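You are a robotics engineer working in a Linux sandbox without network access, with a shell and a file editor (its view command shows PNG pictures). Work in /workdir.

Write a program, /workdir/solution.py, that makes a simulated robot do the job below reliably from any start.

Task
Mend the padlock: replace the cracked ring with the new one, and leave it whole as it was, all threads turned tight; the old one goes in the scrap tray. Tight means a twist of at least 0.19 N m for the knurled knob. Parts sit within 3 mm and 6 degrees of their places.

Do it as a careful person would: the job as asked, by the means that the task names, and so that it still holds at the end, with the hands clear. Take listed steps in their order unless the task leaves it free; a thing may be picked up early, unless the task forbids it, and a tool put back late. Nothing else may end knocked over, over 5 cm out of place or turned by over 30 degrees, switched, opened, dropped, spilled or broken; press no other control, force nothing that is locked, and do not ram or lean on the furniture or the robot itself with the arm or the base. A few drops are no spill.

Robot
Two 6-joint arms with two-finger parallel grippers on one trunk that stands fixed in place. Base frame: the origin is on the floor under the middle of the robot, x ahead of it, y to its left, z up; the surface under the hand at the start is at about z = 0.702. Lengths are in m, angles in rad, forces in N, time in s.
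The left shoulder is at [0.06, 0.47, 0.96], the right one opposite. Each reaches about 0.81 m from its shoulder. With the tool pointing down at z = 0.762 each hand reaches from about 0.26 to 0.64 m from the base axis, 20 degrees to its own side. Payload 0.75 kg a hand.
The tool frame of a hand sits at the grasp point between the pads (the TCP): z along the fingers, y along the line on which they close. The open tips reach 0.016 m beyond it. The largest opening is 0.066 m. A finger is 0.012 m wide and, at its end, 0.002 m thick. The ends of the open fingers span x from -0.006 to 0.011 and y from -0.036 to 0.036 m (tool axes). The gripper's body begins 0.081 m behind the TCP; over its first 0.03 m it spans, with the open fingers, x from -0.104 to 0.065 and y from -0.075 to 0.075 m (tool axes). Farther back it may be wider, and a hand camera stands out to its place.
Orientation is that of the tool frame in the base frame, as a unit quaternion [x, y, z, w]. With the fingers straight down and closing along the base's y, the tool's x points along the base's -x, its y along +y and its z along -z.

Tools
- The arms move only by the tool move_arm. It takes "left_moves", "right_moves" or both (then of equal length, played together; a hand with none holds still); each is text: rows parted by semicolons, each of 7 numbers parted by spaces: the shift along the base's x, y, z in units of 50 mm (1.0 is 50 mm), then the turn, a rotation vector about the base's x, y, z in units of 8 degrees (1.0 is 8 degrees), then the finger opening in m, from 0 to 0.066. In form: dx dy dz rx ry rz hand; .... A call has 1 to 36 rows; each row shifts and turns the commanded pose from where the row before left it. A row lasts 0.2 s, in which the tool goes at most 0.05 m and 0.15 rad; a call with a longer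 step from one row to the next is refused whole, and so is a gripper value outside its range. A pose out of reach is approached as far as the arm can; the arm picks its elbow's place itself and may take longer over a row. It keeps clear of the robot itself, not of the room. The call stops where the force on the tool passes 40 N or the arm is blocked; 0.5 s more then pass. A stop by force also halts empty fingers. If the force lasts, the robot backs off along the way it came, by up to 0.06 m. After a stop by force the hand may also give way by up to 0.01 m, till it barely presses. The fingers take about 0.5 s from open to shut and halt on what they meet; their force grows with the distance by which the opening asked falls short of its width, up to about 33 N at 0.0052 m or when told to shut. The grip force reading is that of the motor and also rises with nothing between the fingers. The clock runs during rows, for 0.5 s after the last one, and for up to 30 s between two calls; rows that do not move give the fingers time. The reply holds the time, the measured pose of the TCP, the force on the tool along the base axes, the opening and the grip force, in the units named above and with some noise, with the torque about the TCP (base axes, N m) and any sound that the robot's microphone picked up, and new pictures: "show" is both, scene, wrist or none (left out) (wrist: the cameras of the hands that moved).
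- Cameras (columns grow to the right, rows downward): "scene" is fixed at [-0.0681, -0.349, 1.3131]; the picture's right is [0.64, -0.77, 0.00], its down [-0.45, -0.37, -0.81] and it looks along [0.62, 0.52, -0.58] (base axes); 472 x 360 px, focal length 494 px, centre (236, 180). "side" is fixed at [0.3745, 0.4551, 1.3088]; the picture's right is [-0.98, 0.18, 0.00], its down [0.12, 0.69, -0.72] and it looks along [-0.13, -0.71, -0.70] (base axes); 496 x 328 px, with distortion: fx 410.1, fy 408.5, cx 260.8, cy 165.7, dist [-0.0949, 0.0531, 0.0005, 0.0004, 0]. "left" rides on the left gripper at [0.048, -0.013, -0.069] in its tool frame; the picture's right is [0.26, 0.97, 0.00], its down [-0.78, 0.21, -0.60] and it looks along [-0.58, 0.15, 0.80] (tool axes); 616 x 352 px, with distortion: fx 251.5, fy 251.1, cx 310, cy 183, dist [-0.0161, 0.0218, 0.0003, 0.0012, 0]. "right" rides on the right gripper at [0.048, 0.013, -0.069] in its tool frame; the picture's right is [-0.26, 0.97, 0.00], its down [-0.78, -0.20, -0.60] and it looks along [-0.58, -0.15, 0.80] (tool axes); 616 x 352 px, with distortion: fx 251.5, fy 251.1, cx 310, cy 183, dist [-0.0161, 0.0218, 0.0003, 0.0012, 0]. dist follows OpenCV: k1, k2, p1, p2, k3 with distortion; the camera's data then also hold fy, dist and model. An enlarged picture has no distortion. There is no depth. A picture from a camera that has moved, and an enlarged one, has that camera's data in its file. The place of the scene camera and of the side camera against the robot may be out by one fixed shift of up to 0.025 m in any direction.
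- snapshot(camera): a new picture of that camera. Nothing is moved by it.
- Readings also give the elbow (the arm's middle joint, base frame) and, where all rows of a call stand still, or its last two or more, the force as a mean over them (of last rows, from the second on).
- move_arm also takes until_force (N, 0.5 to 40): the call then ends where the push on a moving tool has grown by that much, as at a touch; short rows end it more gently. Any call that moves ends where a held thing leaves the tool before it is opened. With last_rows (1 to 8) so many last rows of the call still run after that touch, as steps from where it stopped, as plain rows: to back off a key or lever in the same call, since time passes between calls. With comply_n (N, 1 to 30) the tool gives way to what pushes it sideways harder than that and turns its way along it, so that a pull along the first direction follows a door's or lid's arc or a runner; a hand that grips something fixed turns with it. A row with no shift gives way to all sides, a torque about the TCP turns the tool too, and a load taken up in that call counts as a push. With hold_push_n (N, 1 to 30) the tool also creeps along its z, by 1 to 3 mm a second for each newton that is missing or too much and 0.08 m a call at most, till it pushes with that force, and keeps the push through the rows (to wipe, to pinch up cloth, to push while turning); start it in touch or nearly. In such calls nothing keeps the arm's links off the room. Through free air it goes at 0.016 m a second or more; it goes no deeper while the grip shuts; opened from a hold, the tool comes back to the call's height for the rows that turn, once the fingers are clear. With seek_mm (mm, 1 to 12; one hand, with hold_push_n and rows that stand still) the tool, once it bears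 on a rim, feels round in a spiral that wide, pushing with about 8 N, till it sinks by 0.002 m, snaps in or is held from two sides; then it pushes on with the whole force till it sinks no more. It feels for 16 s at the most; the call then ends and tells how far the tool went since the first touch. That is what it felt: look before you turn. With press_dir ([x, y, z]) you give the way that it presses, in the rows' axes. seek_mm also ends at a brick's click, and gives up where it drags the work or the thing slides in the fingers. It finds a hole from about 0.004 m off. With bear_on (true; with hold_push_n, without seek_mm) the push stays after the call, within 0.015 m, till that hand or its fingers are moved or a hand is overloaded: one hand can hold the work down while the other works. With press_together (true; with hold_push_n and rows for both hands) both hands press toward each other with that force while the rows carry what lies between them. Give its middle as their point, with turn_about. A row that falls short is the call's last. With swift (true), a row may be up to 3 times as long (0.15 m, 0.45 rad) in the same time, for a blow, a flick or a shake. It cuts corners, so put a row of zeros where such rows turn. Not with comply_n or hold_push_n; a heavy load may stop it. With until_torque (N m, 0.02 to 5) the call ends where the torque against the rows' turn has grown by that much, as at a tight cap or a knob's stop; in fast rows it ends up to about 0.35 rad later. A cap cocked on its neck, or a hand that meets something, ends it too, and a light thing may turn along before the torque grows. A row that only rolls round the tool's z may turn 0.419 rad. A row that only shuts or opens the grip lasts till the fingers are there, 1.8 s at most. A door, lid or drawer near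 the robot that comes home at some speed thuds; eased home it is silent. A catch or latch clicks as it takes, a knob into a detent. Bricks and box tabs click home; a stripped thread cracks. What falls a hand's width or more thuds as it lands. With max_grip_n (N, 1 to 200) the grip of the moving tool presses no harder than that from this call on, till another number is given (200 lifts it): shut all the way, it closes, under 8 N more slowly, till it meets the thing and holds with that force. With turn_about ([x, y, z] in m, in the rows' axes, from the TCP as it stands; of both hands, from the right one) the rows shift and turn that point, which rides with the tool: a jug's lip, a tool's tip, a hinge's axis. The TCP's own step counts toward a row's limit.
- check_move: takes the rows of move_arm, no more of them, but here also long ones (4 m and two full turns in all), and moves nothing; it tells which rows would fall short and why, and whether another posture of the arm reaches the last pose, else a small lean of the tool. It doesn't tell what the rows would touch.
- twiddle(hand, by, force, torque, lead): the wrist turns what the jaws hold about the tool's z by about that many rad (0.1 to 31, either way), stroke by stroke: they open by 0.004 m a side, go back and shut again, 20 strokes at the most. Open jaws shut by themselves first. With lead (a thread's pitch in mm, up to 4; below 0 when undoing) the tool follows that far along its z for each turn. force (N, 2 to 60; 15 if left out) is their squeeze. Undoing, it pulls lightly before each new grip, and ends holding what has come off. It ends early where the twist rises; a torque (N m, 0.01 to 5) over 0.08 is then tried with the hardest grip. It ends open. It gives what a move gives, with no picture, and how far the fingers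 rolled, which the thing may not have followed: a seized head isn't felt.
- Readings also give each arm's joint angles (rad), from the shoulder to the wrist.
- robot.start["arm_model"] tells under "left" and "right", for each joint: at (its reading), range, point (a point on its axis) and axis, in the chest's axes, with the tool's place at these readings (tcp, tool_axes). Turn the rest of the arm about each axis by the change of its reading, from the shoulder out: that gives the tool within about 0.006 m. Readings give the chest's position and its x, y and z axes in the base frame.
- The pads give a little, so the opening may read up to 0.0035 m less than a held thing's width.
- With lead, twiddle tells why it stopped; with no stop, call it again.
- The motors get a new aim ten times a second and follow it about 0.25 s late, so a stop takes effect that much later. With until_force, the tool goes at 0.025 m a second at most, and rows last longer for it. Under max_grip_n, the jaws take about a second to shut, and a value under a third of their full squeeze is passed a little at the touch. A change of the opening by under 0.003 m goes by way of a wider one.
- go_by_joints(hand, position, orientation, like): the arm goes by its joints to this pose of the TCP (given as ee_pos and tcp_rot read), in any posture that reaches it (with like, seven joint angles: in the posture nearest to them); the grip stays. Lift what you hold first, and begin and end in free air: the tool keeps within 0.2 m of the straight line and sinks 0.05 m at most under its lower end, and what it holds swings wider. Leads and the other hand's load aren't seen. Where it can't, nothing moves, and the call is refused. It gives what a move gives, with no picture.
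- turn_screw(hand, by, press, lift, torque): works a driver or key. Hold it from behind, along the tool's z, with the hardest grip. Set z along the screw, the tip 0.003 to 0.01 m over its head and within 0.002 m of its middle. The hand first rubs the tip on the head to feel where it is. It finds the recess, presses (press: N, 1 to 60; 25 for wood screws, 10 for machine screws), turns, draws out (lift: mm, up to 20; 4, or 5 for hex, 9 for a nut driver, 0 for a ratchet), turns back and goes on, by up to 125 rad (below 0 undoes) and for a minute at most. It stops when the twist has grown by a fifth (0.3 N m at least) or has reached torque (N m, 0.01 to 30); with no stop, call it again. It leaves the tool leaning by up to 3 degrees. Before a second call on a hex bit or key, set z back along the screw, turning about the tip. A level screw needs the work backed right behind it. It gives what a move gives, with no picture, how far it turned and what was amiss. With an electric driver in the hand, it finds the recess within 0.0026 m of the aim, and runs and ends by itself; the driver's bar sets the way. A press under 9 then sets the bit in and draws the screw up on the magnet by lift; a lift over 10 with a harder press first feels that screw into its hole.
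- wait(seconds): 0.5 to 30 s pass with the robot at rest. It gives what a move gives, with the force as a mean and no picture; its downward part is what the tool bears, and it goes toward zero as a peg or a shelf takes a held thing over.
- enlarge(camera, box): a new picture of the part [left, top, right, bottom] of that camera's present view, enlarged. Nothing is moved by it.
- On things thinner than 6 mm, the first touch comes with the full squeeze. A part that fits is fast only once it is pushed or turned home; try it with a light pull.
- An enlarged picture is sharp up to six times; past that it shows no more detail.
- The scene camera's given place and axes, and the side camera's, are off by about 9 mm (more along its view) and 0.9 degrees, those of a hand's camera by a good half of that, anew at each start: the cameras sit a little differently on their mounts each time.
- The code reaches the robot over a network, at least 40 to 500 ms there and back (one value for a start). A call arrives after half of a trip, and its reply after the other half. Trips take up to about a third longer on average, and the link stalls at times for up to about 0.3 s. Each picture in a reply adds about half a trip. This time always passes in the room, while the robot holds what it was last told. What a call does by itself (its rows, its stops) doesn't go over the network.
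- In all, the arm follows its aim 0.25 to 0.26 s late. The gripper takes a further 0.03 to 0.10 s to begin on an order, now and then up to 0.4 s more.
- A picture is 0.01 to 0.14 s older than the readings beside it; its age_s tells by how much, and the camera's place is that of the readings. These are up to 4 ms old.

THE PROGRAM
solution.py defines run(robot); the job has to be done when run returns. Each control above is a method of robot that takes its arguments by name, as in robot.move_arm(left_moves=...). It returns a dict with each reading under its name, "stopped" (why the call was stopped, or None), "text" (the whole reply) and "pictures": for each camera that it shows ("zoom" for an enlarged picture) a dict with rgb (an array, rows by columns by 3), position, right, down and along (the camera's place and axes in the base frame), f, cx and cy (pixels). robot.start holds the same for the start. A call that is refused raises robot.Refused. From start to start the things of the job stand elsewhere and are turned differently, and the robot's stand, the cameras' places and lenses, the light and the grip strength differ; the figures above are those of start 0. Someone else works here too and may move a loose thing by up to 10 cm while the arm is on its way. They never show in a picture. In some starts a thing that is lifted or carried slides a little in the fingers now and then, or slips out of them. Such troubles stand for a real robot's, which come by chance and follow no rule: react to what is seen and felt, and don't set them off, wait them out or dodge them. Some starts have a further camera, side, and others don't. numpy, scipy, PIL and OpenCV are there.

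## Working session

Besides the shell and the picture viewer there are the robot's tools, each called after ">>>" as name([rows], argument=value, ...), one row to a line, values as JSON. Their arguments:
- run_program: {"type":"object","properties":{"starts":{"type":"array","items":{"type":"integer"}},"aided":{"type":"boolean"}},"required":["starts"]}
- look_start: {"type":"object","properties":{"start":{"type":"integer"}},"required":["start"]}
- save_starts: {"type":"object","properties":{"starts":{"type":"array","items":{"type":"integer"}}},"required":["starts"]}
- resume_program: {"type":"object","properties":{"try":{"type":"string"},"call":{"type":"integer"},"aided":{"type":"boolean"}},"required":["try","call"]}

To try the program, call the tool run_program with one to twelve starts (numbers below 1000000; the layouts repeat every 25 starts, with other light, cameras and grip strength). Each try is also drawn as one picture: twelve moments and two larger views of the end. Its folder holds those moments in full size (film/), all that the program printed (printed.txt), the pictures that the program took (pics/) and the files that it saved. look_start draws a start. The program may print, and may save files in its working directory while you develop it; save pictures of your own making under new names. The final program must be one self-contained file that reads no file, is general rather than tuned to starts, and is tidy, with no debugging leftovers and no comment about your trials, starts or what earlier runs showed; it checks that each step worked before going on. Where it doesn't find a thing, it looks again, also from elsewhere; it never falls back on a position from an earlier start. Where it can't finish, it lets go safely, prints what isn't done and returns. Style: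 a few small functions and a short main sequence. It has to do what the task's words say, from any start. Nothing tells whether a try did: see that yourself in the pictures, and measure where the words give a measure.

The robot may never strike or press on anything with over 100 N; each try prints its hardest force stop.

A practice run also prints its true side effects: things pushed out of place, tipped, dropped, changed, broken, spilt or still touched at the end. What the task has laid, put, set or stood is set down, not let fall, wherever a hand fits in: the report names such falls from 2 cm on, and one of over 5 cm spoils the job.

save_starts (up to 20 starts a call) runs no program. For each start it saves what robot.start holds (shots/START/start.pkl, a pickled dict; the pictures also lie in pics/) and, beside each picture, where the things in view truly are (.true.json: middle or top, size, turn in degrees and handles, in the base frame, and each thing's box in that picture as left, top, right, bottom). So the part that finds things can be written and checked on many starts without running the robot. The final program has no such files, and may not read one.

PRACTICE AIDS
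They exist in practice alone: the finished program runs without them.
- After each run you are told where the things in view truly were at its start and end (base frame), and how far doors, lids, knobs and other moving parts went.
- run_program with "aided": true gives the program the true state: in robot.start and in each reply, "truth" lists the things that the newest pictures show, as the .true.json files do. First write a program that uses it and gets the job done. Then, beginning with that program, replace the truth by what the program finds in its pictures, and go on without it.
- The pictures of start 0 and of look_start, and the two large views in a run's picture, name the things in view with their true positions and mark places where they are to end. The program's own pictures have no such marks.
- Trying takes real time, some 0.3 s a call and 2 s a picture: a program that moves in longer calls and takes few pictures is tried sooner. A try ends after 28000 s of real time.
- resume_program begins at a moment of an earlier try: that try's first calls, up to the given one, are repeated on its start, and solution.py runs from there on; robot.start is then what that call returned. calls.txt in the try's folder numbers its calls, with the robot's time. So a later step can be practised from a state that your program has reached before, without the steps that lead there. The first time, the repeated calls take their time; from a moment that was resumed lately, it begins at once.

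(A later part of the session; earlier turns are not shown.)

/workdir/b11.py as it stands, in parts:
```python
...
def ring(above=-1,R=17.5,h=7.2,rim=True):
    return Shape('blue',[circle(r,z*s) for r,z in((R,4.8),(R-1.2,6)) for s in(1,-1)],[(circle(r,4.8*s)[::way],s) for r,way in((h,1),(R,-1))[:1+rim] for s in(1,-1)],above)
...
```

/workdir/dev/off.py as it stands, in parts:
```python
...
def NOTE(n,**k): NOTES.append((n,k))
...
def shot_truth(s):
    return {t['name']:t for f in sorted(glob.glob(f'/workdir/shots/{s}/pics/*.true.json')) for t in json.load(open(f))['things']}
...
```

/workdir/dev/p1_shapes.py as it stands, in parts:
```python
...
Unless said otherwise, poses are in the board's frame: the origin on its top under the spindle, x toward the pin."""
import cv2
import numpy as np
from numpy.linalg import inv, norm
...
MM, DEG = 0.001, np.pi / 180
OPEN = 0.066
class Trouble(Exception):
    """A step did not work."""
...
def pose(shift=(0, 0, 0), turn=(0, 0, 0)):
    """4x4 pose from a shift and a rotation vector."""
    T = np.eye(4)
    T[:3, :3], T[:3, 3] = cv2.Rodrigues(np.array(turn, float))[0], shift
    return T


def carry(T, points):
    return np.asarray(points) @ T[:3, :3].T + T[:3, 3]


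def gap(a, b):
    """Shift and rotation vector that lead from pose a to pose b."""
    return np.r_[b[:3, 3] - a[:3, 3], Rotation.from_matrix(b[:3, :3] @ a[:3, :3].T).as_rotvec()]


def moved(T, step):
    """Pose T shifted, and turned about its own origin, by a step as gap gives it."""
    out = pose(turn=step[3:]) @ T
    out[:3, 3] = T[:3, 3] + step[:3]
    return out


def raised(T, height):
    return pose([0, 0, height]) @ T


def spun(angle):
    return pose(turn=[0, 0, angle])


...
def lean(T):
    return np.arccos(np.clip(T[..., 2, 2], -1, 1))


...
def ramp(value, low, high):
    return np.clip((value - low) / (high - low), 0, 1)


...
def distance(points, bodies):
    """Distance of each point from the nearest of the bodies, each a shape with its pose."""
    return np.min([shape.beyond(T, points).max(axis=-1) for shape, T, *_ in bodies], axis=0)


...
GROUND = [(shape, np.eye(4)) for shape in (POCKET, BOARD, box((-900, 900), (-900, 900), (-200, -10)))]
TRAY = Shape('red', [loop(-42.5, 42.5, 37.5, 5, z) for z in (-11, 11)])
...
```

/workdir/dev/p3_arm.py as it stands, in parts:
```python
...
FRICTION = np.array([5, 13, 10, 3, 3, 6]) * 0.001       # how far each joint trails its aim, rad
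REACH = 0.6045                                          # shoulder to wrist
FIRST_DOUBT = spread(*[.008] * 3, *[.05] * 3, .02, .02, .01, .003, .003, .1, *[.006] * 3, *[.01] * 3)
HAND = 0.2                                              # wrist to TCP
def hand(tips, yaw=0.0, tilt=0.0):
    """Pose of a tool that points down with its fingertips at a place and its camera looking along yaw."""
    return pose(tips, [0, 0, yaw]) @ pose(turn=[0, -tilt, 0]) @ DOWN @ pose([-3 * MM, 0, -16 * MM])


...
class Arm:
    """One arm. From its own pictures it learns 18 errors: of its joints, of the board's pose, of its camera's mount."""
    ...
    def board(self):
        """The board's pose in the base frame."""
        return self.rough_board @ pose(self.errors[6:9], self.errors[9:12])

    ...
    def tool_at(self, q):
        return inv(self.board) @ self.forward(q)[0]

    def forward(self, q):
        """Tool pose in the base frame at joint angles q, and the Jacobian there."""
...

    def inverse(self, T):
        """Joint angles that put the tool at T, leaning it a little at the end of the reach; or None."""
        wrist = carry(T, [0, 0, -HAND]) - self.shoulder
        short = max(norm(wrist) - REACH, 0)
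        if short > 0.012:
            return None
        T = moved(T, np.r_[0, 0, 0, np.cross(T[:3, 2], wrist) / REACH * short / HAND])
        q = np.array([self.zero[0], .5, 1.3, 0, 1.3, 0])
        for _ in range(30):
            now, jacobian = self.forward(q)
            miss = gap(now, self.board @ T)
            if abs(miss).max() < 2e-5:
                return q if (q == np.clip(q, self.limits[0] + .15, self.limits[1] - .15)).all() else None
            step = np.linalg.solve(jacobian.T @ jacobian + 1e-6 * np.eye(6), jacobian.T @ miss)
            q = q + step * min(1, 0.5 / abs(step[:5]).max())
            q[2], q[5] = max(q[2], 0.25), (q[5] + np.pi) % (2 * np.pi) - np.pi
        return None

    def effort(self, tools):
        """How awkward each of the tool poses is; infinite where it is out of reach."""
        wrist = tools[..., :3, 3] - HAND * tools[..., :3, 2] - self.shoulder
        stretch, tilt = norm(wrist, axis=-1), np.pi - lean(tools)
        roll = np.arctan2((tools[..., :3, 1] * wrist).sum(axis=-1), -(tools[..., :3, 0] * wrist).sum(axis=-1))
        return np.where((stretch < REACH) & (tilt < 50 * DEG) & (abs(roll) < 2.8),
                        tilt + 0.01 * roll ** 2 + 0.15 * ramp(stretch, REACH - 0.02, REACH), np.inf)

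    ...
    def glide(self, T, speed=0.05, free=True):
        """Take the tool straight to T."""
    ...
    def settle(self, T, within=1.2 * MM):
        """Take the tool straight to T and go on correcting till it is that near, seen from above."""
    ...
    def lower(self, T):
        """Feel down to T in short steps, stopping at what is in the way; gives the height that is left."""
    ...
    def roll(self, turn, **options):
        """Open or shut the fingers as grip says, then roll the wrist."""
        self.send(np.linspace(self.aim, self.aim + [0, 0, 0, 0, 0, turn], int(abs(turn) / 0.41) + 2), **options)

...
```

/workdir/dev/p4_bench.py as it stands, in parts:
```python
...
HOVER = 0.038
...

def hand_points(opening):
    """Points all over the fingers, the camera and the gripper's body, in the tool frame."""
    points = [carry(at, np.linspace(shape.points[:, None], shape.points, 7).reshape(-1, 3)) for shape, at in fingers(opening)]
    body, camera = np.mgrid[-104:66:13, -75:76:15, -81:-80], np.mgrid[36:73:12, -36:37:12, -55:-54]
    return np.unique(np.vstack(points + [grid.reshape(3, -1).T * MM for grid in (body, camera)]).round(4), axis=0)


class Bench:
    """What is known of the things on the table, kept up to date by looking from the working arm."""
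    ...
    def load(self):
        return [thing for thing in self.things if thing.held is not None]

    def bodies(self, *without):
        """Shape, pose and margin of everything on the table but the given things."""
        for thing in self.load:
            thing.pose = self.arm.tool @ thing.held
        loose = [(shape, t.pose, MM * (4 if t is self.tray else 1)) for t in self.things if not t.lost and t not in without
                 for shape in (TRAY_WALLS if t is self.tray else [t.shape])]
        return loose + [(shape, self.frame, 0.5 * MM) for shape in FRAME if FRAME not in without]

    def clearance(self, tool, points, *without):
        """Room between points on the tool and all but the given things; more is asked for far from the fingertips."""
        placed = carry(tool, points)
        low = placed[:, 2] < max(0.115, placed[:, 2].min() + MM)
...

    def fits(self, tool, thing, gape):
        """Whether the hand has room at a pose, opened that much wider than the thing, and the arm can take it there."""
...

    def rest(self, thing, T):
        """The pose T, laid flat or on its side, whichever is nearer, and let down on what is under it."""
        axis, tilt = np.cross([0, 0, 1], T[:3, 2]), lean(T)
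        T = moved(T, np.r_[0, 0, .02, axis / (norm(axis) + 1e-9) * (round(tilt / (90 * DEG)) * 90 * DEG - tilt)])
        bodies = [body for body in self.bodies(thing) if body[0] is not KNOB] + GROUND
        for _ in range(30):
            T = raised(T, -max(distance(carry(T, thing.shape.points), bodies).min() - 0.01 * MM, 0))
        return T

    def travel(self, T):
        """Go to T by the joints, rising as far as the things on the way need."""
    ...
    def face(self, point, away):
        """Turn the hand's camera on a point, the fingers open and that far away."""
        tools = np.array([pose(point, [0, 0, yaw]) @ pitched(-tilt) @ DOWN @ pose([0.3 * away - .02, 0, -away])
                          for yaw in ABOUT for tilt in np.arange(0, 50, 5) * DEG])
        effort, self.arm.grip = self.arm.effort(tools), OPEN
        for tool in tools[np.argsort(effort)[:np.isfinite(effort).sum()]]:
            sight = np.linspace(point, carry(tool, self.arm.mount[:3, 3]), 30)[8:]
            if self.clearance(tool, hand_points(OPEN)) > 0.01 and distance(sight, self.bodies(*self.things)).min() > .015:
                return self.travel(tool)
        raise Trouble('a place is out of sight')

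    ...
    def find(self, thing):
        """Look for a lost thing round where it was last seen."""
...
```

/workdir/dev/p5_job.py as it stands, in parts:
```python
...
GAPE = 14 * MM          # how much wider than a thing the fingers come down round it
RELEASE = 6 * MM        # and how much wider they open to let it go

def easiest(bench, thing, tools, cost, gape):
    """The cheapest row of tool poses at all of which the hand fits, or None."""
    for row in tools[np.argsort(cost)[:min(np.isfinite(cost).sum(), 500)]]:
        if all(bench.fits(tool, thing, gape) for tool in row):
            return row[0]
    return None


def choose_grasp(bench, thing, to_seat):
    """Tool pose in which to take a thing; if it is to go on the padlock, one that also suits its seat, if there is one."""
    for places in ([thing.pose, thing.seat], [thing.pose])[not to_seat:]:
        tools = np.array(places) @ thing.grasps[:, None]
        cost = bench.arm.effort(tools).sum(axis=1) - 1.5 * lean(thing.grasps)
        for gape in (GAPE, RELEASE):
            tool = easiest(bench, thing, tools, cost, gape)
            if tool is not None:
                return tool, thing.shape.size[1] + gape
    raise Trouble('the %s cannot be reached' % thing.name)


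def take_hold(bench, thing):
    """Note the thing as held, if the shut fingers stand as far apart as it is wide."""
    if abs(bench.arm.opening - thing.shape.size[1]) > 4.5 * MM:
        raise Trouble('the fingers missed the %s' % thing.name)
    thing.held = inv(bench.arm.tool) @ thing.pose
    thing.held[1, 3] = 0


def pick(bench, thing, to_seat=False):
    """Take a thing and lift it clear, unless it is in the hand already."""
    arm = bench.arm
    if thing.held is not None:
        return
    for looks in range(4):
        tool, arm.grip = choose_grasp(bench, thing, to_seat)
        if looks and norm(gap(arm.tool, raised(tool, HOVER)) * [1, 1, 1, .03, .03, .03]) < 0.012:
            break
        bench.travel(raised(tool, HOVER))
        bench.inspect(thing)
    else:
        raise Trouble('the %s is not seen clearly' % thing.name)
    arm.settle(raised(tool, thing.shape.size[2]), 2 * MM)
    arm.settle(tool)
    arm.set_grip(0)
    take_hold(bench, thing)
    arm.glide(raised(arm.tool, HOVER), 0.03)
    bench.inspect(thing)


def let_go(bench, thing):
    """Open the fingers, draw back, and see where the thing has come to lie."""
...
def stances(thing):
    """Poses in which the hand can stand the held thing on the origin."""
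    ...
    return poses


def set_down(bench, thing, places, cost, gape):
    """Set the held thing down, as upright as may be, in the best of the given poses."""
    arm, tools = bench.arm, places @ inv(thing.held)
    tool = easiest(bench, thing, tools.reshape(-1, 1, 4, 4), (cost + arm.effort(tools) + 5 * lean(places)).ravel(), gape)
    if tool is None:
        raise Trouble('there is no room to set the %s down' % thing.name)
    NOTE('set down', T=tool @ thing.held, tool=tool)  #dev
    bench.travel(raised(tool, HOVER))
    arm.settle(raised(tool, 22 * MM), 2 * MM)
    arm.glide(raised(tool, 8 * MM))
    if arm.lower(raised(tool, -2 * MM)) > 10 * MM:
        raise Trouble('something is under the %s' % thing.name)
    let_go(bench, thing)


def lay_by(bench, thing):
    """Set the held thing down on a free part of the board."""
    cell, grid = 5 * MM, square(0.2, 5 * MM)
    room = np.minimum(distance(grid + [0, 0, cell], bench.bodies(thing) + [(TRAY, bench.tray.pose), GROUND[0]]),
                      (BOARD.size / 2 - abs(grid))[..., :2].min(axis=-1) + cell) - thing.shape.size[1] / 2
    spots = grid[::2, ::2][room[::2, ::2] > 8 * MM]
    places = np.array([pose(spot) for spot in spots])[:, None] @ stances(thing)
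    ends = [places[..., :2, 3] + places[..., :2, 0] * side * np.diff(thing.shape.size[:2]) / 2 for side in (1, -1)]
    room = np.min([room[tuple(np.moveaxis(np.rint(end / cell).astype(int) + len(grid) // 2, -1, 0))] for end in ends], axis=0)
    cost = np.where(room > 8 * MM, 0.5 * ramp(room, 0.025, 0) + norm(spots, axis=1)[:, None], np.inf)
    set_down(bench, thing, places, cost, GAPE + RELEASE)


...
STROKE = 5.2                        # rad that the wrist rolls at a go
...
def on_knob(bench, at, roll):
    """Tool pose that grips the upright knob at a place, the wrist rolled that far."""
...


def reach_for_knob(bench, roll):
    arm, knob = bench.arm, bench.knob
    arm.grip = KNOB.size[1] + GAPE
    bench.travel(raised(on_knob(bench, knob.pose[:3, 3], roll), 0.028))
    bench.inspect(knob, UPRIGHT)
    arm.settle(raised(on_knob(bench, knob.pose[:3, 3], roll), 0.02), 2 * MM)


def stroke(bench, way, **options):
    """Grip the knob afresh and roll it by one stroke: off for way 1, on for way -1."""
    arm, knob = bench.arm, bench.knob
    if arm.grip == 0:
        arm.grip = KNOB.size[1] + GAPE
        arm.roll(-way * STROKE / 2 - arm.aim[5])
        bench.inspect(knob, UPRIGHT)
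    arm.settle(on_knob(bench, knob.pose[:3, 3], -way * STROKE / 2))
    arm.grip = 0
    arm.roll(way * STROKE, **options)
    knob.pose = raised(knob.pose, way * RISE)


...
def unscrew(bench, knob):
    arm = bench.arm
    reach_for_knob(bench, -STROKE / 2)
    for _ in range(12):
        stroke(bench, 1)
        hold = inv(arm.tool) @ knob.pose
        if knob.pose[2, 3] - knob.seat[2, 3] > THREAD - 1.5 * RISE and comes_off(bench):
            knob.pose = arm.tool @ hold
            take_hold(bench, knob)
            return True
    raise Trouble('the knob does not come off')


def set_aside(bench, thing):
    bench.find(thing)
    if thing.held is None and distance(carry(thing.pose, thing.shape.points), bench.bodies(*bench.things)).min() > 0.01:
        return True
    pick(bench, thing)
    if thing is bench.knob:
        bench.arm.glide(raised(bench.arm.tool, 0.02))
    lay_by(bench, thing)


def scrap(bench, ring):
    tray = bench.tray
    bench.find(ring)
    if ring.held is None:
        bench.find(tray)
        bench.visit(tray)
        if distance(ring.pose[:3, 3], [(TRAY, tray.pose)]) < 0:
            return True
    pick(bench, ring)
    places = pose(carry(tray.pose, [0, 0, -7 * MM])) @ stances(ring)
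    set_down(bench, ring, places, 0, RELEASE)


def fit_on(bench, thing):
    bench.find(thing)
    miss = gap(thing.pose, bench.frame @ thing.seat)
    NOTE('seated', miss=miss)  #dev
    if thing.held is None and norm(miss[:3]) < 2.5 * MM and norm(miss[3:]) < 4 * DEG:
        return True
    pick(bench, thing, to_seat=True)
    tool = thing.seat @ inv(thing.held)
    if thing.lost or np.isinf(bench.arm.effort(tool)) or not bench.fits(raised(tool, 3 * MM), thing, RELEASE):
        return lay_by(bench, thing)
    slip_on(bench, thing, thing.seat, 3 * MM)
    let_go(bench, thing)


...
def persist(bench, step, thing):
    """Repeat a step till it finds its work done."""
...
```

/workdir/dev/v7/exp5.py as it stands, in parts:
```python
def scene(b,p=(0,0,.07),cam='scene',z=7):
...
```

```bash
cd /workdir && cat > dev/ed.py <<'EOF'
import glob
def F(n): return glob.glob('/workdir/dev/p%d_*.py'%n)[0]
def sub(n,a,b):
    s=open(F(n)).read();assert s.count(a)==1,(n,a,s.count(a));open(F(n),'w').write(s.replace(a,b))
def between(n,a,b,new):
    s=open(F(n)).read();assert s.count(a)==1,(n,a,s.count(a));i=s.index(a);j=s.index(b,i+1) if b else len(s);open(F(n),'w').write(s[:i]+new+s[j:])
EOF
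python3 - <<'EOF'
exec(open('dev/ed.py').read())
between(4,"        bodies = [body for body in self.bodies(thing)","        return T\n",'''        bodies, sole = self.bodies(thing) + GROUND, thing.shape.points @ T[:3, :3].T * [0.8, 0.8, 1]
        for _ in range(30):
            T = raised(T, -max(distance(T[:3, 3] + sole, bodies).min(), 0))
''')
sub(4,"effort, self.arm.grip = self.arm.effort(tools), OPEN","effort, self.arm.grip = self.arm.effort(tools), 0 if self.load else OPEN")
between(5,"def easiest","def take_hold",'''def easiest(bench, thing, tools, cost, gape):
    """The first pose of the cheapest row of tool poses at all of which the hand fits, or None."""
    cost = cost + 0.02 * norm(tools[:, 0] - bench.arm.tool, axis=(1, 2))
    for row in tools[np.argsort(cost)[:min(np.isfinite(cost).sum(), 500)]]:
        if all(bench.fits(tool, thing, gape) for tool in row):
            return row[0]
    return None


def choose_grasp(bench, thing, to_seat):
    """Tool pose in which to take a thing; if it is to go on the padlock, one that also suits its seat, if there is one."""
    for places in ([thing.pose, raised(thing.seat, 2 * MM)], [thing.pose])[not to_seat:]:
        tools = np.array(places) @ thing.grasps[:, None]
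        cost = bench.arm.effort(tools).sum(axis=1) - 1.5 * lean(thing.grasps)
        for gape in (GAPE, RELEASE):
            tool = easiest(bench, thing, tools, cost, gape)
            if tool is not None:
                bench.arm.grip = thing.shape.size[1] + gape
                return tool
    raise Trouble('the %s cannot be reached' % thing.name)


def approach(bench, thing, choose):
    """Hover over the tool pose that choose gives and look at the thing, till that pose stays as it is."""
    for looks in range(4):
        tool = choose()
        if looks and norm(gap(bench.arm.tool, raised(tool, HOVER)) * [1, 1, .2, .03, .03, .03]) < 0.012:
            return tool
        bench.travel(raised(tool, HOVER))
        bench.inspect(thing)
    raise Trouble('the %s is not seen clearly' % thing.name)


''')
between(5,"    for looks in range(4):\n        tool, arm.grip","    arm.settle(raised(tool, thing.shape","    tool = approach(bench, thing, lambda: choose_grasp(bench, thing, to_seat))\n    NOTE('pick', T=thing.pose, tool=tool)  #dev\n")
between(5,"def set_down","def lay_by",'''def choose_place(bench, thing, places, cost, gape):
    """Tool pose that brings the held thing, as upright as may be, to the best of the given poses."""
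    tools = places @ inv(thing.held)
    tool = easiest(bench, thing, tools.reshape(-1, 1, 4, 4), (cost + bench.arm.effort(tools) + 5 * lean(places)).ravel(), gape)
    if tool is None:
        raise Trouble('there is no room to set the %s down' % thing.name)
    return tool


def set_down(bench, thing, tool):
    NOTE('set down', T=tool @ thing.held, tool=tool)  #dev
    bench.arm.settle(raised(tool, 22 * MM), 2 * MM)
    bench.arm.glide(raised(tool, 8 * MM))
    if bench.arm.lower(raised(tool, -MM)) > 8 * MM:
        raise Trouble('something is under the %s' % thing.name)
    let_go(bench, thing)


''')
sub(5,"    set_down(bench, thing, places, cost, GAPE + RELEASE)\n","""    tool = choose_place(bench, thing, places, cost, GAPE + RELEASE)
    bench.travel(raised(tool, HOVER))
    set_down(bench, thing, tool)
""")
sub(5,"""    if thing is bench.knob:
        bench.arm.glide(raised(bench.arm.tool, 0.02))
""","")
sub(5,"""            take_hold(bench, knob)
""","""            take_hold(bench, knob)
            arm.glide(raised(arm.tool, 0.012))
""")
between(5,"def scrap","def fit_on",'''def scrap(bench, ring):
    def in_tray():
        return choose_place(bench, ring, pose(carry(tray.pose, [0, 0, -6 * MM])) @ stances(ring), 0, RELEASE)

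    tray = bench.tray
    bench.find(ring)
    bench.find(tray)
    if ring.held is None and distance(ring.pose[:3, 3], [(TRAY, tray.pose)]) < 0:
        return True
    pick(bench, ring)
    scene(bench)  #dev
    set_down(bench, ring, approach(bench, tray, in_tray))


''')
sub(4,"def hand_points","@functools.lru_cache(8)\ndef hand_points")
sub(1,"import cv2\n","import functools\n\nimport cv2\n")
sub(5,"""    arm, knob = bench.arm, bench.knob
    if arm.grip == 0:""","""    arm, knob, back = bench.arm, bench.knob, -way * STROKE / 2
    if arm.grip == 0:""")
sub(5,"arm.roll(-way * STROKE / 2 - arm.aim[5])","arm.roll(arm.inverse(on_knob(bench, knob.pose[:3, 3], back))[5] - arm.q[5])")
sub(5,"knob.pose[:3, 3], -way * STROKE / 2))","knob.pose[:3, 3], back))")
EOF
cat > dev/mock.py <<'EOF'
# kinematic mock: tests the planners on all layouts
exec(open('/workdir/dev/off.py').read())
import time
class M:
    Refused=RuntimeError
    def __init__(s,st): s.start=pickle.load(open(f'/workdir/shots/{st}/start.pkl','rb'))
def send(a,aims,**o):
    B.rows+=len(aims)+4
    for q in aims:
        T=a.tool_at(q-a.sag);pts=hand_points(round(max(a.grip,a.opening),3))
        c=B.clearance(T,pts[pts[:,2]<-.004])
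        if c<-.003: B.warn.add('hit %.0f'%(c*1000))
    if 'until_torque' in o and B.knob.pose[2,3]<.081: raise Trouble('seat')
    a.aim=aims[-1];a.read=a.aim-a.sag;a.opening=a.grip;a.reply={a.name+'_wrist_torque':[0,0,1]}
    if a.grip==0: a.opening=min(B.things,key=lambda t:norm(t.pose[:3,3]-a.tool[:3,3])-(t.held is not None)).shape.size[1]
def jump(a,T): a.aim=a.inverse(T)+a.sag;a.read=a.aim-a.sag
Arm.send=send;Arm.jump=jump;FRICTION=FRICTION*0
def inspect(b,t,doubt=None):
    b.bodies();b.rows+=2
    if t.held is None and doubt is None and t is not b.tray and not (t is b.new and norm(t.pose[:3,3]-b.ring0)<.001): t.pose=b.rest(t,t.pose)
    t.read=True
Bench.inspect=inspect;Bench.look=lambda b:None;scene=lambda *a,**k:None
def comes_off(b): return b.knob.held is None and b.knob.pose[2,3]>.088
def setup(st,rng=None):
    global B
    tr=shot_truth(st);B=b=Bench(M(st));b.rows=0;b.warn=set();c=np.array(tr['mending board']['centre']);c[2]=.712
    for a in b.arms:a.rough_board=pose(c)
    b.arm=min(b.arms,key=lambda a:norm(a.shoulder));b.arm.jump(hand([-.03,0,.15]))
    for t,n in((b.new,'new ring'),(b.tray,'scrap tray')):
        p=tr[n]['centre']-c;d=np.where(abs(p[:2])-[.085,.17]==(abs(p[:2])-[.085,.17]).max(),np.sign(p[:2]),0)
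        t.pose=pose(p,np.cross([0,0,1],[*d,0])*tr[n]['tilt']*DEG)@spun((tr[n]['yaw']+90*(t is b.new))*DEG);t.lost=False
    b.ring0=b.new.pose[:3,3].copy()
    return b
if __name__=='__main__':
  for st in [int(a) for a in sys.argv[1:]] or range(25):
    b=setup(st);NOTES.clear();t=time.time();out=''
    try:
        for step, thing in ((unscrew, b.knob), (set_aside, b.knob), (set_aside, b.plate), (scrap, b.old),(fit_on, b.new), (fit_on, b.plate), (start_thread, b.knob)): persist(b,step,thing)
    except Trouble as e: out='FAIL %s'%e
    s=' '.join('%s(%d,%d)%s'%(n[0],k['T'][0,3]*1000,k['T'][1,3]*1000,'/%d'%(180.5-lean(k['tool'])/DEG) if lean(k['tool'])<3.1 else '') for n,k in NOTES if n in('pick','set down'))
    print(st,b.arm.name[0],'%.1fs sim %ds'%(time.time()-t,b.rows*.2),s,out,b.warn or '')
EOF
python3 dev/mock.py; python3 -c "
exec(open('dev/off.py').read());print(shot_truth(3)['scrap tray'])"
```

```text
0 r 3.7s sim 203s s(0,-80) p(19,0) s(20,-130) p(0,0) s(-17,103)/20 p(-60,12) p(19,-130) p(0,-80)  {'hit -3', 'hit -6', 'hit -4'}
a pose is out of reach; trying again
a pose is out of reach; trying again
1 l 0.1s sim 4s  FAIL a pose is out of reach 
2 l 2.8s sim 204s s(10,-80) p(19,0) s(0,130) p(0,0) s(-83,-17) p(-6,71) p(0,130) p(9,-79)  {'hit -8', 'hit -4', 'hit -7', 'hit -5', 'hit -6'}
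a pose is out of reach; trying again
a pose is out of reach; trying again
a pose is out of reach; trying again
a pose is out of reach; trying again
a pose is out of reach; trying again
a pose is out of reach; trying again
3 l 5.0s sim 171s s(0,80) p(19,0) s(-20,130) p(0,0) s(0,-115)/15 s(0,-115)/15 s(0,-115)/15 s(0,-115)/15 s(0,-115)/15 s(0,-115)/15 FAIL no success with the cracked ring {'hit -6', 'hit -5'}
4 l 2.8s sim 204s s(0,80) p(19,0) s(-30,130) p(0,0) s(-94,-10) p(56,138) p(-30,130) p(0,80)  {'hit -6', 'hit -4'}
a pose is out of reach; trying again
a pose is out of reach; trying again
a pose is out of reach; trying again
a pose is out of reach; trying again
a pose is out of reach; trying again
a pose is out of reach; trying again
5 l 2.5s sim 172s s(0,80) p(19,0) s(40,120) p(0,0) s(0,-114) s(0,-114) s(0,-114) s(0,-114) s(0,-114) s(0,-114) FAIL no success with the cracked ring {'hit -3', 'hit -5', 'hit -4'}
a pose is out of reach; trying again
a pose is out of reach; trying again
a pose is out of reach; trying again
6 l 0.1s sim 7s  FAIL a pose is out of reach 
a pose is out of reach; trying again
a pose is out of reach; trying again
a pose is out of reach; trying again
a pose is out of reach; trying again
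a pose is out of reach; trying again
a pose is out of reach; trying again
7 l 2.5s sim 171s s(0,80) p(19,0) s(20,130) p(0,0) s(0,-114) s(0,-114) s(0,-114) s(0,-114) s(0,-114) s(0,-114) FAIL no success with the cracked ring {'hit -3', 'hit -5', 'hit -4'}
a pose is out of reach; trying again
a pose is out of reach; trying again
a pose is out of reach; trying again
a pose is out of reach; trying again
a pose is out of reach; trying again
a pose is out of reach; trying again
8 r 0.4s sim 40s  FAIL no success with the knob 
9 l 3.1s sim 207s s(-10,80) p(19,0) s(-30,130) p(0,0) s(0,-115)/25 p(46,82) p(-30,130) p(-10,80)  {'hit -6', 'hit -4', 'hit -7'}
10 l 3.5s sim 203s s(0,80) p(19,0) s(40,120) p(0,0) s(-92,149) p(-64,-35) p(39,120) p(0,80)  {'hit -5', 'hit -4'}
a pose is out of reach; trying again
a pose is out of reach; trying again
a pose is out of reach; trying again
a pose is out of reach; trying again
a pose is out of reach; trying again
a pose is out of reach; trying again
11 l 0.6s sim 43s  FAIL no success with the knob 
12 l 3.4s sim 203s s(0,80) p(19,0) s(20,130) p(0,0) s(0,-115)/15 p(-50,166) p(19,130) p(0,80)  {'hit -5', 'hit -4'}
13 l 3.1s sim 213s s(0,80) p(19,0) s(-50,110) p(0,0) s(0,-115)/30 p(9,164) p(-50,110) p(0,80)  {'hit -6', 'hit -5', 'hit -4'}
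14 l 2.9s sim 204s s(0,80) p(19,0) s(20,130) p(0,0) s(18,-90) p(-79,116) p(19,130) p(0,80)  {'hit -3', 'hit -5', 'hit -4'}
15 l 2.6s sim 205s s(0,80) p(19,0) s(20,130) p(0,0) s(0,-115)/15 p(-71,61) p(19,130) p(0,80)  {'hit -5', 'hit -4'}
16 l 2.2s sim 205s s(0,80) p(19,0) s(29,130) p(0,0) s(-90,-24) p(-44,112) p(29,130) p(0,80)  {'hit -3', 'hit -5', 'hit -4'}
17 l 2.7s sim 200s s(0,80) p(19,0) s(-30,-80) p(0,0) s(-101,5) p(47,157) p(-30,-79) p(0,80)  {'hit -5', 'hit -4', 'hit -7'}
a pose is out of reach; trying again
a pose is out of reach; trying again
a pose is out of reach; trying again
a pose is out of reach; trying again
a pose is out of reach; trying again
a pose is out of reach; trying again
18 r 0.4s sim 40s  FAIL no success with the knob 
a pose is out of reach; trying again
a pose is out of reach; trying again
a pose is out of reach; trying again
a pose is out of reach; trying again
a pose is out of reach; trying again
a pose is out of reach; trying again
19 l 3.8s sim 173s s(0,80) p(19,0) s(20,130) p(0,0) s(1,-87)/5 s(1,-87)/5 s(1,-87)/5 s(1,-87)/5 s(1,-87)/5 s(1,-87)/5 FAIL no success with the cracked ring {'hit -5', 'hit -4', 'hit -7'}
a pose is out of reach; trying again
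a pose is out of reach; trying again
a pose is out of reach; trying again
a pose is out of reach; trying again
a pose is out of reach; trying again
a pose is out of reach; trying again
20 l 0.4s sim 43s  FAIL no success with the knob 
a pose is out of reach; trying again
a pose is out of reach; trying again
a pose is out of reach; trying again
a pose is out of reach; trying again
a pose is out of reach; trying again
a pose is out of reach; trying again
21 l 0.4s sim 43s  FAIL no success with the knob 
a pose is out of reach; trying again
a pose is out of reach; trying again
22 l 0.0s sim 4s  FAIL a pose is out of reach 
a pose is out of reach; trying again
a pose is out of reach; trying again
23 l 0.0s sim 4s  FAIL a pose is out of reach 
a pose is out of reach; trying again
a pose is out of reach; trying again
a pose is out of reach; trying again
a pose is out of reach; trying again
a pose is out of reach; trying again
a pose is out of reach; trying again
24 l 2.1s sim 148s s(0,80) p(19,0) s(-40,-100) s(-40,-100) s(-40,-100) s(-40,-100) s(-40,-100) s(-40,-100) FAIL no success with the end plate {'hit -3', 'hit -4'}
{'name': 'scrap tray', 'centre': [0.425, -0.015, 0.723], 'size': [0.085, 0.075, 0.022], 'yaw': -90.0, 'tilt': 0, 'foot_top_z': [0.712, 0.734], 'box': [253, 216, 302, 252]}
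```

```bash
cd /workdir && python3 - <<'EOF'
__name__='x'
exec(open('dev/mock.py').read())
b=setup(1);a=b.arm;print(a.limits,a.shoulder,a.pivots)
for j in (0.1,.2,.25,.3,.35,.4,.5,.6,.7):
    T=a.tool_at([.5,1.0,j,0,1.3,0]);print(j,norm(carry(T,[0,0,-HAND])-a.shoulder))
for j5 in (0,1,2):
    T=a.tool_at([.5,1.0,.3,0,j5,0]);print(j5,norm(carry(T,[0,0,-HAND])-a.shoulder))
print(a.home, a.axes)
EOF
```

```text
[[-3.0543 -1.8151  0.0349 -3.0543 -1.8326 -3.0543]
 [ 3.0543  1.2217  3.1067  3.0543  2.1991  3.0543]] [-0.365   0.4698  0.2481] [[0.06   0.4698 0.912 ]
 [0.06   0.4698 0.9601]
 [0.1552 0.3841 1.2378]
 [0.3022 0.2516 1.2086]
 [0.3757 0.1854 1.1939]
 [0.374  0.187  1.0892]]
0.1 0.604978829368669
0.2 0.6056856016637655
0.25 0.6054712932610941
0.3 0.604878621585404
0.35 0.6039079571448657
0.4 0.6025599067504034
0.5 0.5987352544421968
0.6 0.5934142271683828
0.7 0.5866101288413185
0 0.6047901390384722
1 0.6048210272144932
2 0.6050604064962105
[[-0.9999  0.0037 -0.0156  0.3725]
 [ 0.0034  0.9999  0.0148  0.1884]
 [ 0.0157  0.0148 -0.9998  0.9942]
 [ 0.      0.      0.      1.    ]] [[ 0.      0.     -1.    ]
 [ 0.6693  0.743   0.    ]
 [ 0.6693  0.743   0.    ]
 [-0.735   0.6621  0.1464]
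 [ 0.6693  0.743   0.    ]
 [ 0.0164 -0.0148  0.9998]]
```

```bash
cd /workdir && python3 - <<'EOF'
__name__='x'
exec(open('dev/mock.py').read())
b=setup(1);a=b.arm
for dz in (0,.01,.028,.04):
    T=raised(on_knob(b,b.knob.pose[:3,3],-2.6),dz);print(norm(carry(T,[0,0,-HAND])-a.shoulder),a.inverse(T))
    q = np.array([a.zero[0], .5, 1.3, 0, 1.3, 0])
    for i in range(16):
        now,J_=a.forward(q);miss=gap(now,a.board@T)
        step = np.linalg.solve(J_.T @ J_ + 1e-6 * np.eye(6), J_.T @ miss)
        q = q + step * min(1, 0.5 / abs(step[:5]).max());q[2], q[5] = max(q[2], 0.25), (q[5] + np.pi) % (2 * np.pi) - np.pi
    print(q,miss)
EOF
```

```text
0.5956465673984067 None
[ 0.9111  1.1238  0.5652 -0.0004  1.452  -2.6   ] [ 0. -0. -0. -0. -0. -0.]
0.596416660777937 None
[ 0.9111  1.114   0.5512 -0.0004  1.4758 -2.6   ] [-0.  0.  0. -0.  0.  0.]
0.5982217258287305 None
[ 0.9111  1.1015  0.5158 -0.0004  1.5237 -2.6   ] [ 0. -0. -0. -0.  0.  0.]
0.599722296778688 None
[ 0.9111  1.0978  0.4831 -0.0004  1.5601 -2.6   ] [ 0. -0. -0.  0. -0.  0.]
```

```bash
cd /workdir && python3 - <<'EOF'
exec(open('dev/ed.py').read())
between(3,"    def inverse(self","        q = np.array([self.zero[0]",'''    def stretch(self, tools):
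        """Line from the shoulder to the wrist at each tool pose, and how far it goes beyond the arm's reach."""
        wrist = tools[..., :3, 3] - HAND * tools[..., :3, 2] - self.shoulder
        least_bend = np.maximum(0.175 - wrist[..., 2] / REACH, 0.065)
        return wrist, norm(wrist, axis=-1) - REACH * np.cos(least_bend)

    def inverse(self, T):
        """Joint angles that put the tool at T, leaning it a little at the end of the reach; or None."""
        for _ in range(3):
            wrist, over = self.stretch(T)
            T = moved(T, np.r_[0, 0, 0, np.cross(T[:3, 2], wrist) / REACH * np.clip(over, 0, 5 * MM) / HAND])
''')
sub(3,"return q if (q == np.clip(q, self.limits[0] + .15, self.limits[1] - .15)).all() else None","return q if (q == np.clip(q, *self.limits * .99)).all() else None")
between(3,"        wrist = tools[..., :3, 3] - HAND * tools[..., :3, 2] - self.shoulder\n        stretch,","        roll = ","        (wrist, over), tilt = self.stretch(tools), np.pi - lean(tools)\n")
between(3,"        return np.where((stretch < REACH)","\n    def take","""        return np.where((over < 0) & (tilt < 50 * DEG) & (abs(roll) < 2.75),
                        tilt + 0.01 * roll ** 2 + 0.15 * ramp(over, -0.02, 0), np.inf)
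""")
sub(3,"REACH = 0.6045 ","REACH = 0.6057 ")
EOF
python3 dev/mock.py | uniq
```

```text
0 r 3.4s sim 203s s(0,-80) p(19,0) s(20,-130) p(0,0) s(-17,103)/15 p(-60,12) p(19,-130) p(0,-80)  {'hit -6', 'hit -3', 'hit -4'}
1 l 4.3s sim 232s s(0,80) p(19,0)/10 s(20,130)/10 p(0,0) s(-106,63) p(-65,-62)/10 s(50,70)/10 p(49,70) p(19,129)/10 p(0,80)  {'hit -5', 'hit -6', 'hit -4'}
2 l 3.5s sim 204s s(10,-80) p(19,0) s(0,130) p(0,0) s(-83,-17) p(-6,71) p(0,130) p(9,-79)  {'hit -7', 'hit -5', 'hit -8', 'hit -4', 'hit -6'}
3 l 3.4s sim 207s s(0,80) p(19,0) s(-20,130) p(0,0) s(0,-115)/5 p(69,114) p(-20,130) p(0,80)  {'hit -5', 'hit -6'}
4 l 3.5s sim 204s s(0,80) p(19,0) s(-30,130) p(0,0) s(-94,-10) p(56,138) p(-30,130) p(0,80)  {'hit -6', 'hit -4'}
5 l 3.6s sim 205s s(0,80) p(19,0) s(40,120) p(0,0) s(0,-114) p(-39,148) p(39,120) p(0,80)  {'hit -5', 'hit -3', 'hit -4'}
6 l 3.5s sim 204s s(20,80) p(19,0)/10 s(40,130)/10 p(0,0) s(-55,79) p(-98,226) p(39,130)/10 p(19,80)  {'hit -3', 'hit -4'}
7 l 3.0s sim 206s s(0,80) p(19,0) s(20,130) p(0,0) s(0,-114) p(-123,-50) p(19,130) p(0,80)  {'hit -5', 'hit -3', 'hit -4'}
8 r 3.5s sim 229s s(-50,-130) p(19,0)/10 s(-50,80)/10 p(0,0) s(21,-96) p(-66,133)/20 s(-60,-70)/20 p(-59,-70) p(-50,79)/10 p(-50,-130)  {'hit -7', 'hit -5', 'hit -8', 'hit -4'}
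9 l 3.6s sim 207s s(-10,80) p(19,0) s(-30,130) p(0,0) s(0,-115)/15 p(46,82) p(-30,130) p(-10,80)  {'hit -5', 'hit -6', 'hit -4'}
10 l 3.8s sim 203s s(0,80) p(19,0) s(-30,-90) p(0,0) s(-92,149) p(-64,-35) p(-30,-89) p(0,80)  {'hit -5', 'hit -6', 'hit -3'}
the new ring cannot be reached; trying again
11 l 2.8s sim 152s s(30,70) p(19,0)/10 s(-50,-80)/10 p(0,0) s(-8,133) FAIL no success with the new ring {'hit -7', 'hit -5', 'hit -8', 'hit -3', 'hit -4', 'hit -6'}
12 l 3.7s sim 208s s(0,80) p(19,0) s(20,130) p(0,0) s(0,-115)/5 p(-50,166) p(19,130) p(0,80)  {'hit -5', 'hit -4'}
13 l 4.0s sim 212s s(0,80) p(19,0) s(-50,110) p(0,0) s(0,-115)/20 p(9,164) p(-50,110) p(0,80)  {'hit -5', 'hit -6', 'hit -4'}
14 l 3.5s sim 204s s(0,80) p(19,0) s(20,130) p(0,0) s(18,-90) p(-79,116) p(19,130) p(0,80)  {'hit -5', 'hit -3', 'hit -4'}
15 l 2.7s sim 212s s(0,80) p(19,0) s(20,130) p(0,0) s(0,-115)/5 p(-71,61) p(19,130) p(0,80)  {'hit -5', 'hit -4'}
16 l 2.4s sim 205s s(0,80) p(19,0) s(29,130) p(0,0) s(-90,-24) p(-44,112) p(29,130) p(0,80)  {'hit -5', 'hit -3', 'hit -4'}
17 l 2.4s sim 200s s(0,80) p(19,0) s(-19,-80) p(0,0) s(-101,5) p(47,157) p(-20,-79) p(0,80)  {'hit -7', 'hit -5', 'hit -4'}
the new ring cannot be reached; trying again
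18 r 2.0s sim 142s s(-60,10) p(19,0)/10 s(-50,80)/10 p(0,0) s(0,-115) FAIL no success with the new ring {'hit -7', 'hit -5', 'hit -3', 'hit -8', 'hit -4'}
19 l 2.5s sim 207s s(0,80) p(19,0) s(20,130) p(0,0) s(1,-87) p(-93,99)/25 p(19,130) p(0,80)  {'hit -5', 'hit -4'}
20 l 2.5s sim 208s s(0,80) p(19,0)/10 s(-50,110)/10 p(0,0) s(0,-115)/30 p(7,176)/30 p(-49,110)/10 p(0,80)  {'hit -5', 'hit -6'}
21 l 2.6s sim 202s s(0,80) p(19,0)/10 s(20,130)/10 p(0,0) s(0,-115)/30 p(-91,62)/29 p(19,130)/10 p(0,80)  {'hit -5', 'hit -6', 'hit -4'}
22 l 2.4s sim 201s s(0,80) p(19,0)/10 s(-30,130)/10 p(0,0) s(-101,24) p(47,112) p(-30,130)/10 p(0,80)  {'hit -6', 'hit -4'}
23 l 2.7s sim 202s s(20,80) p(19,0)/10 s(40,130)/10 p(0,0) s(-60,133) p(98,50)/11 p(39,130)/10 p(19,80)  {'hit -7', 'hit -5'}
24 l 3.4s sim 208s s(0,80) p(19,0) s(-40,-100) p(0,0) s(55,-84)/10 p(-130,81) p(-40,-99) p(0,80)  {'hit -3', 'hit -4'}
```

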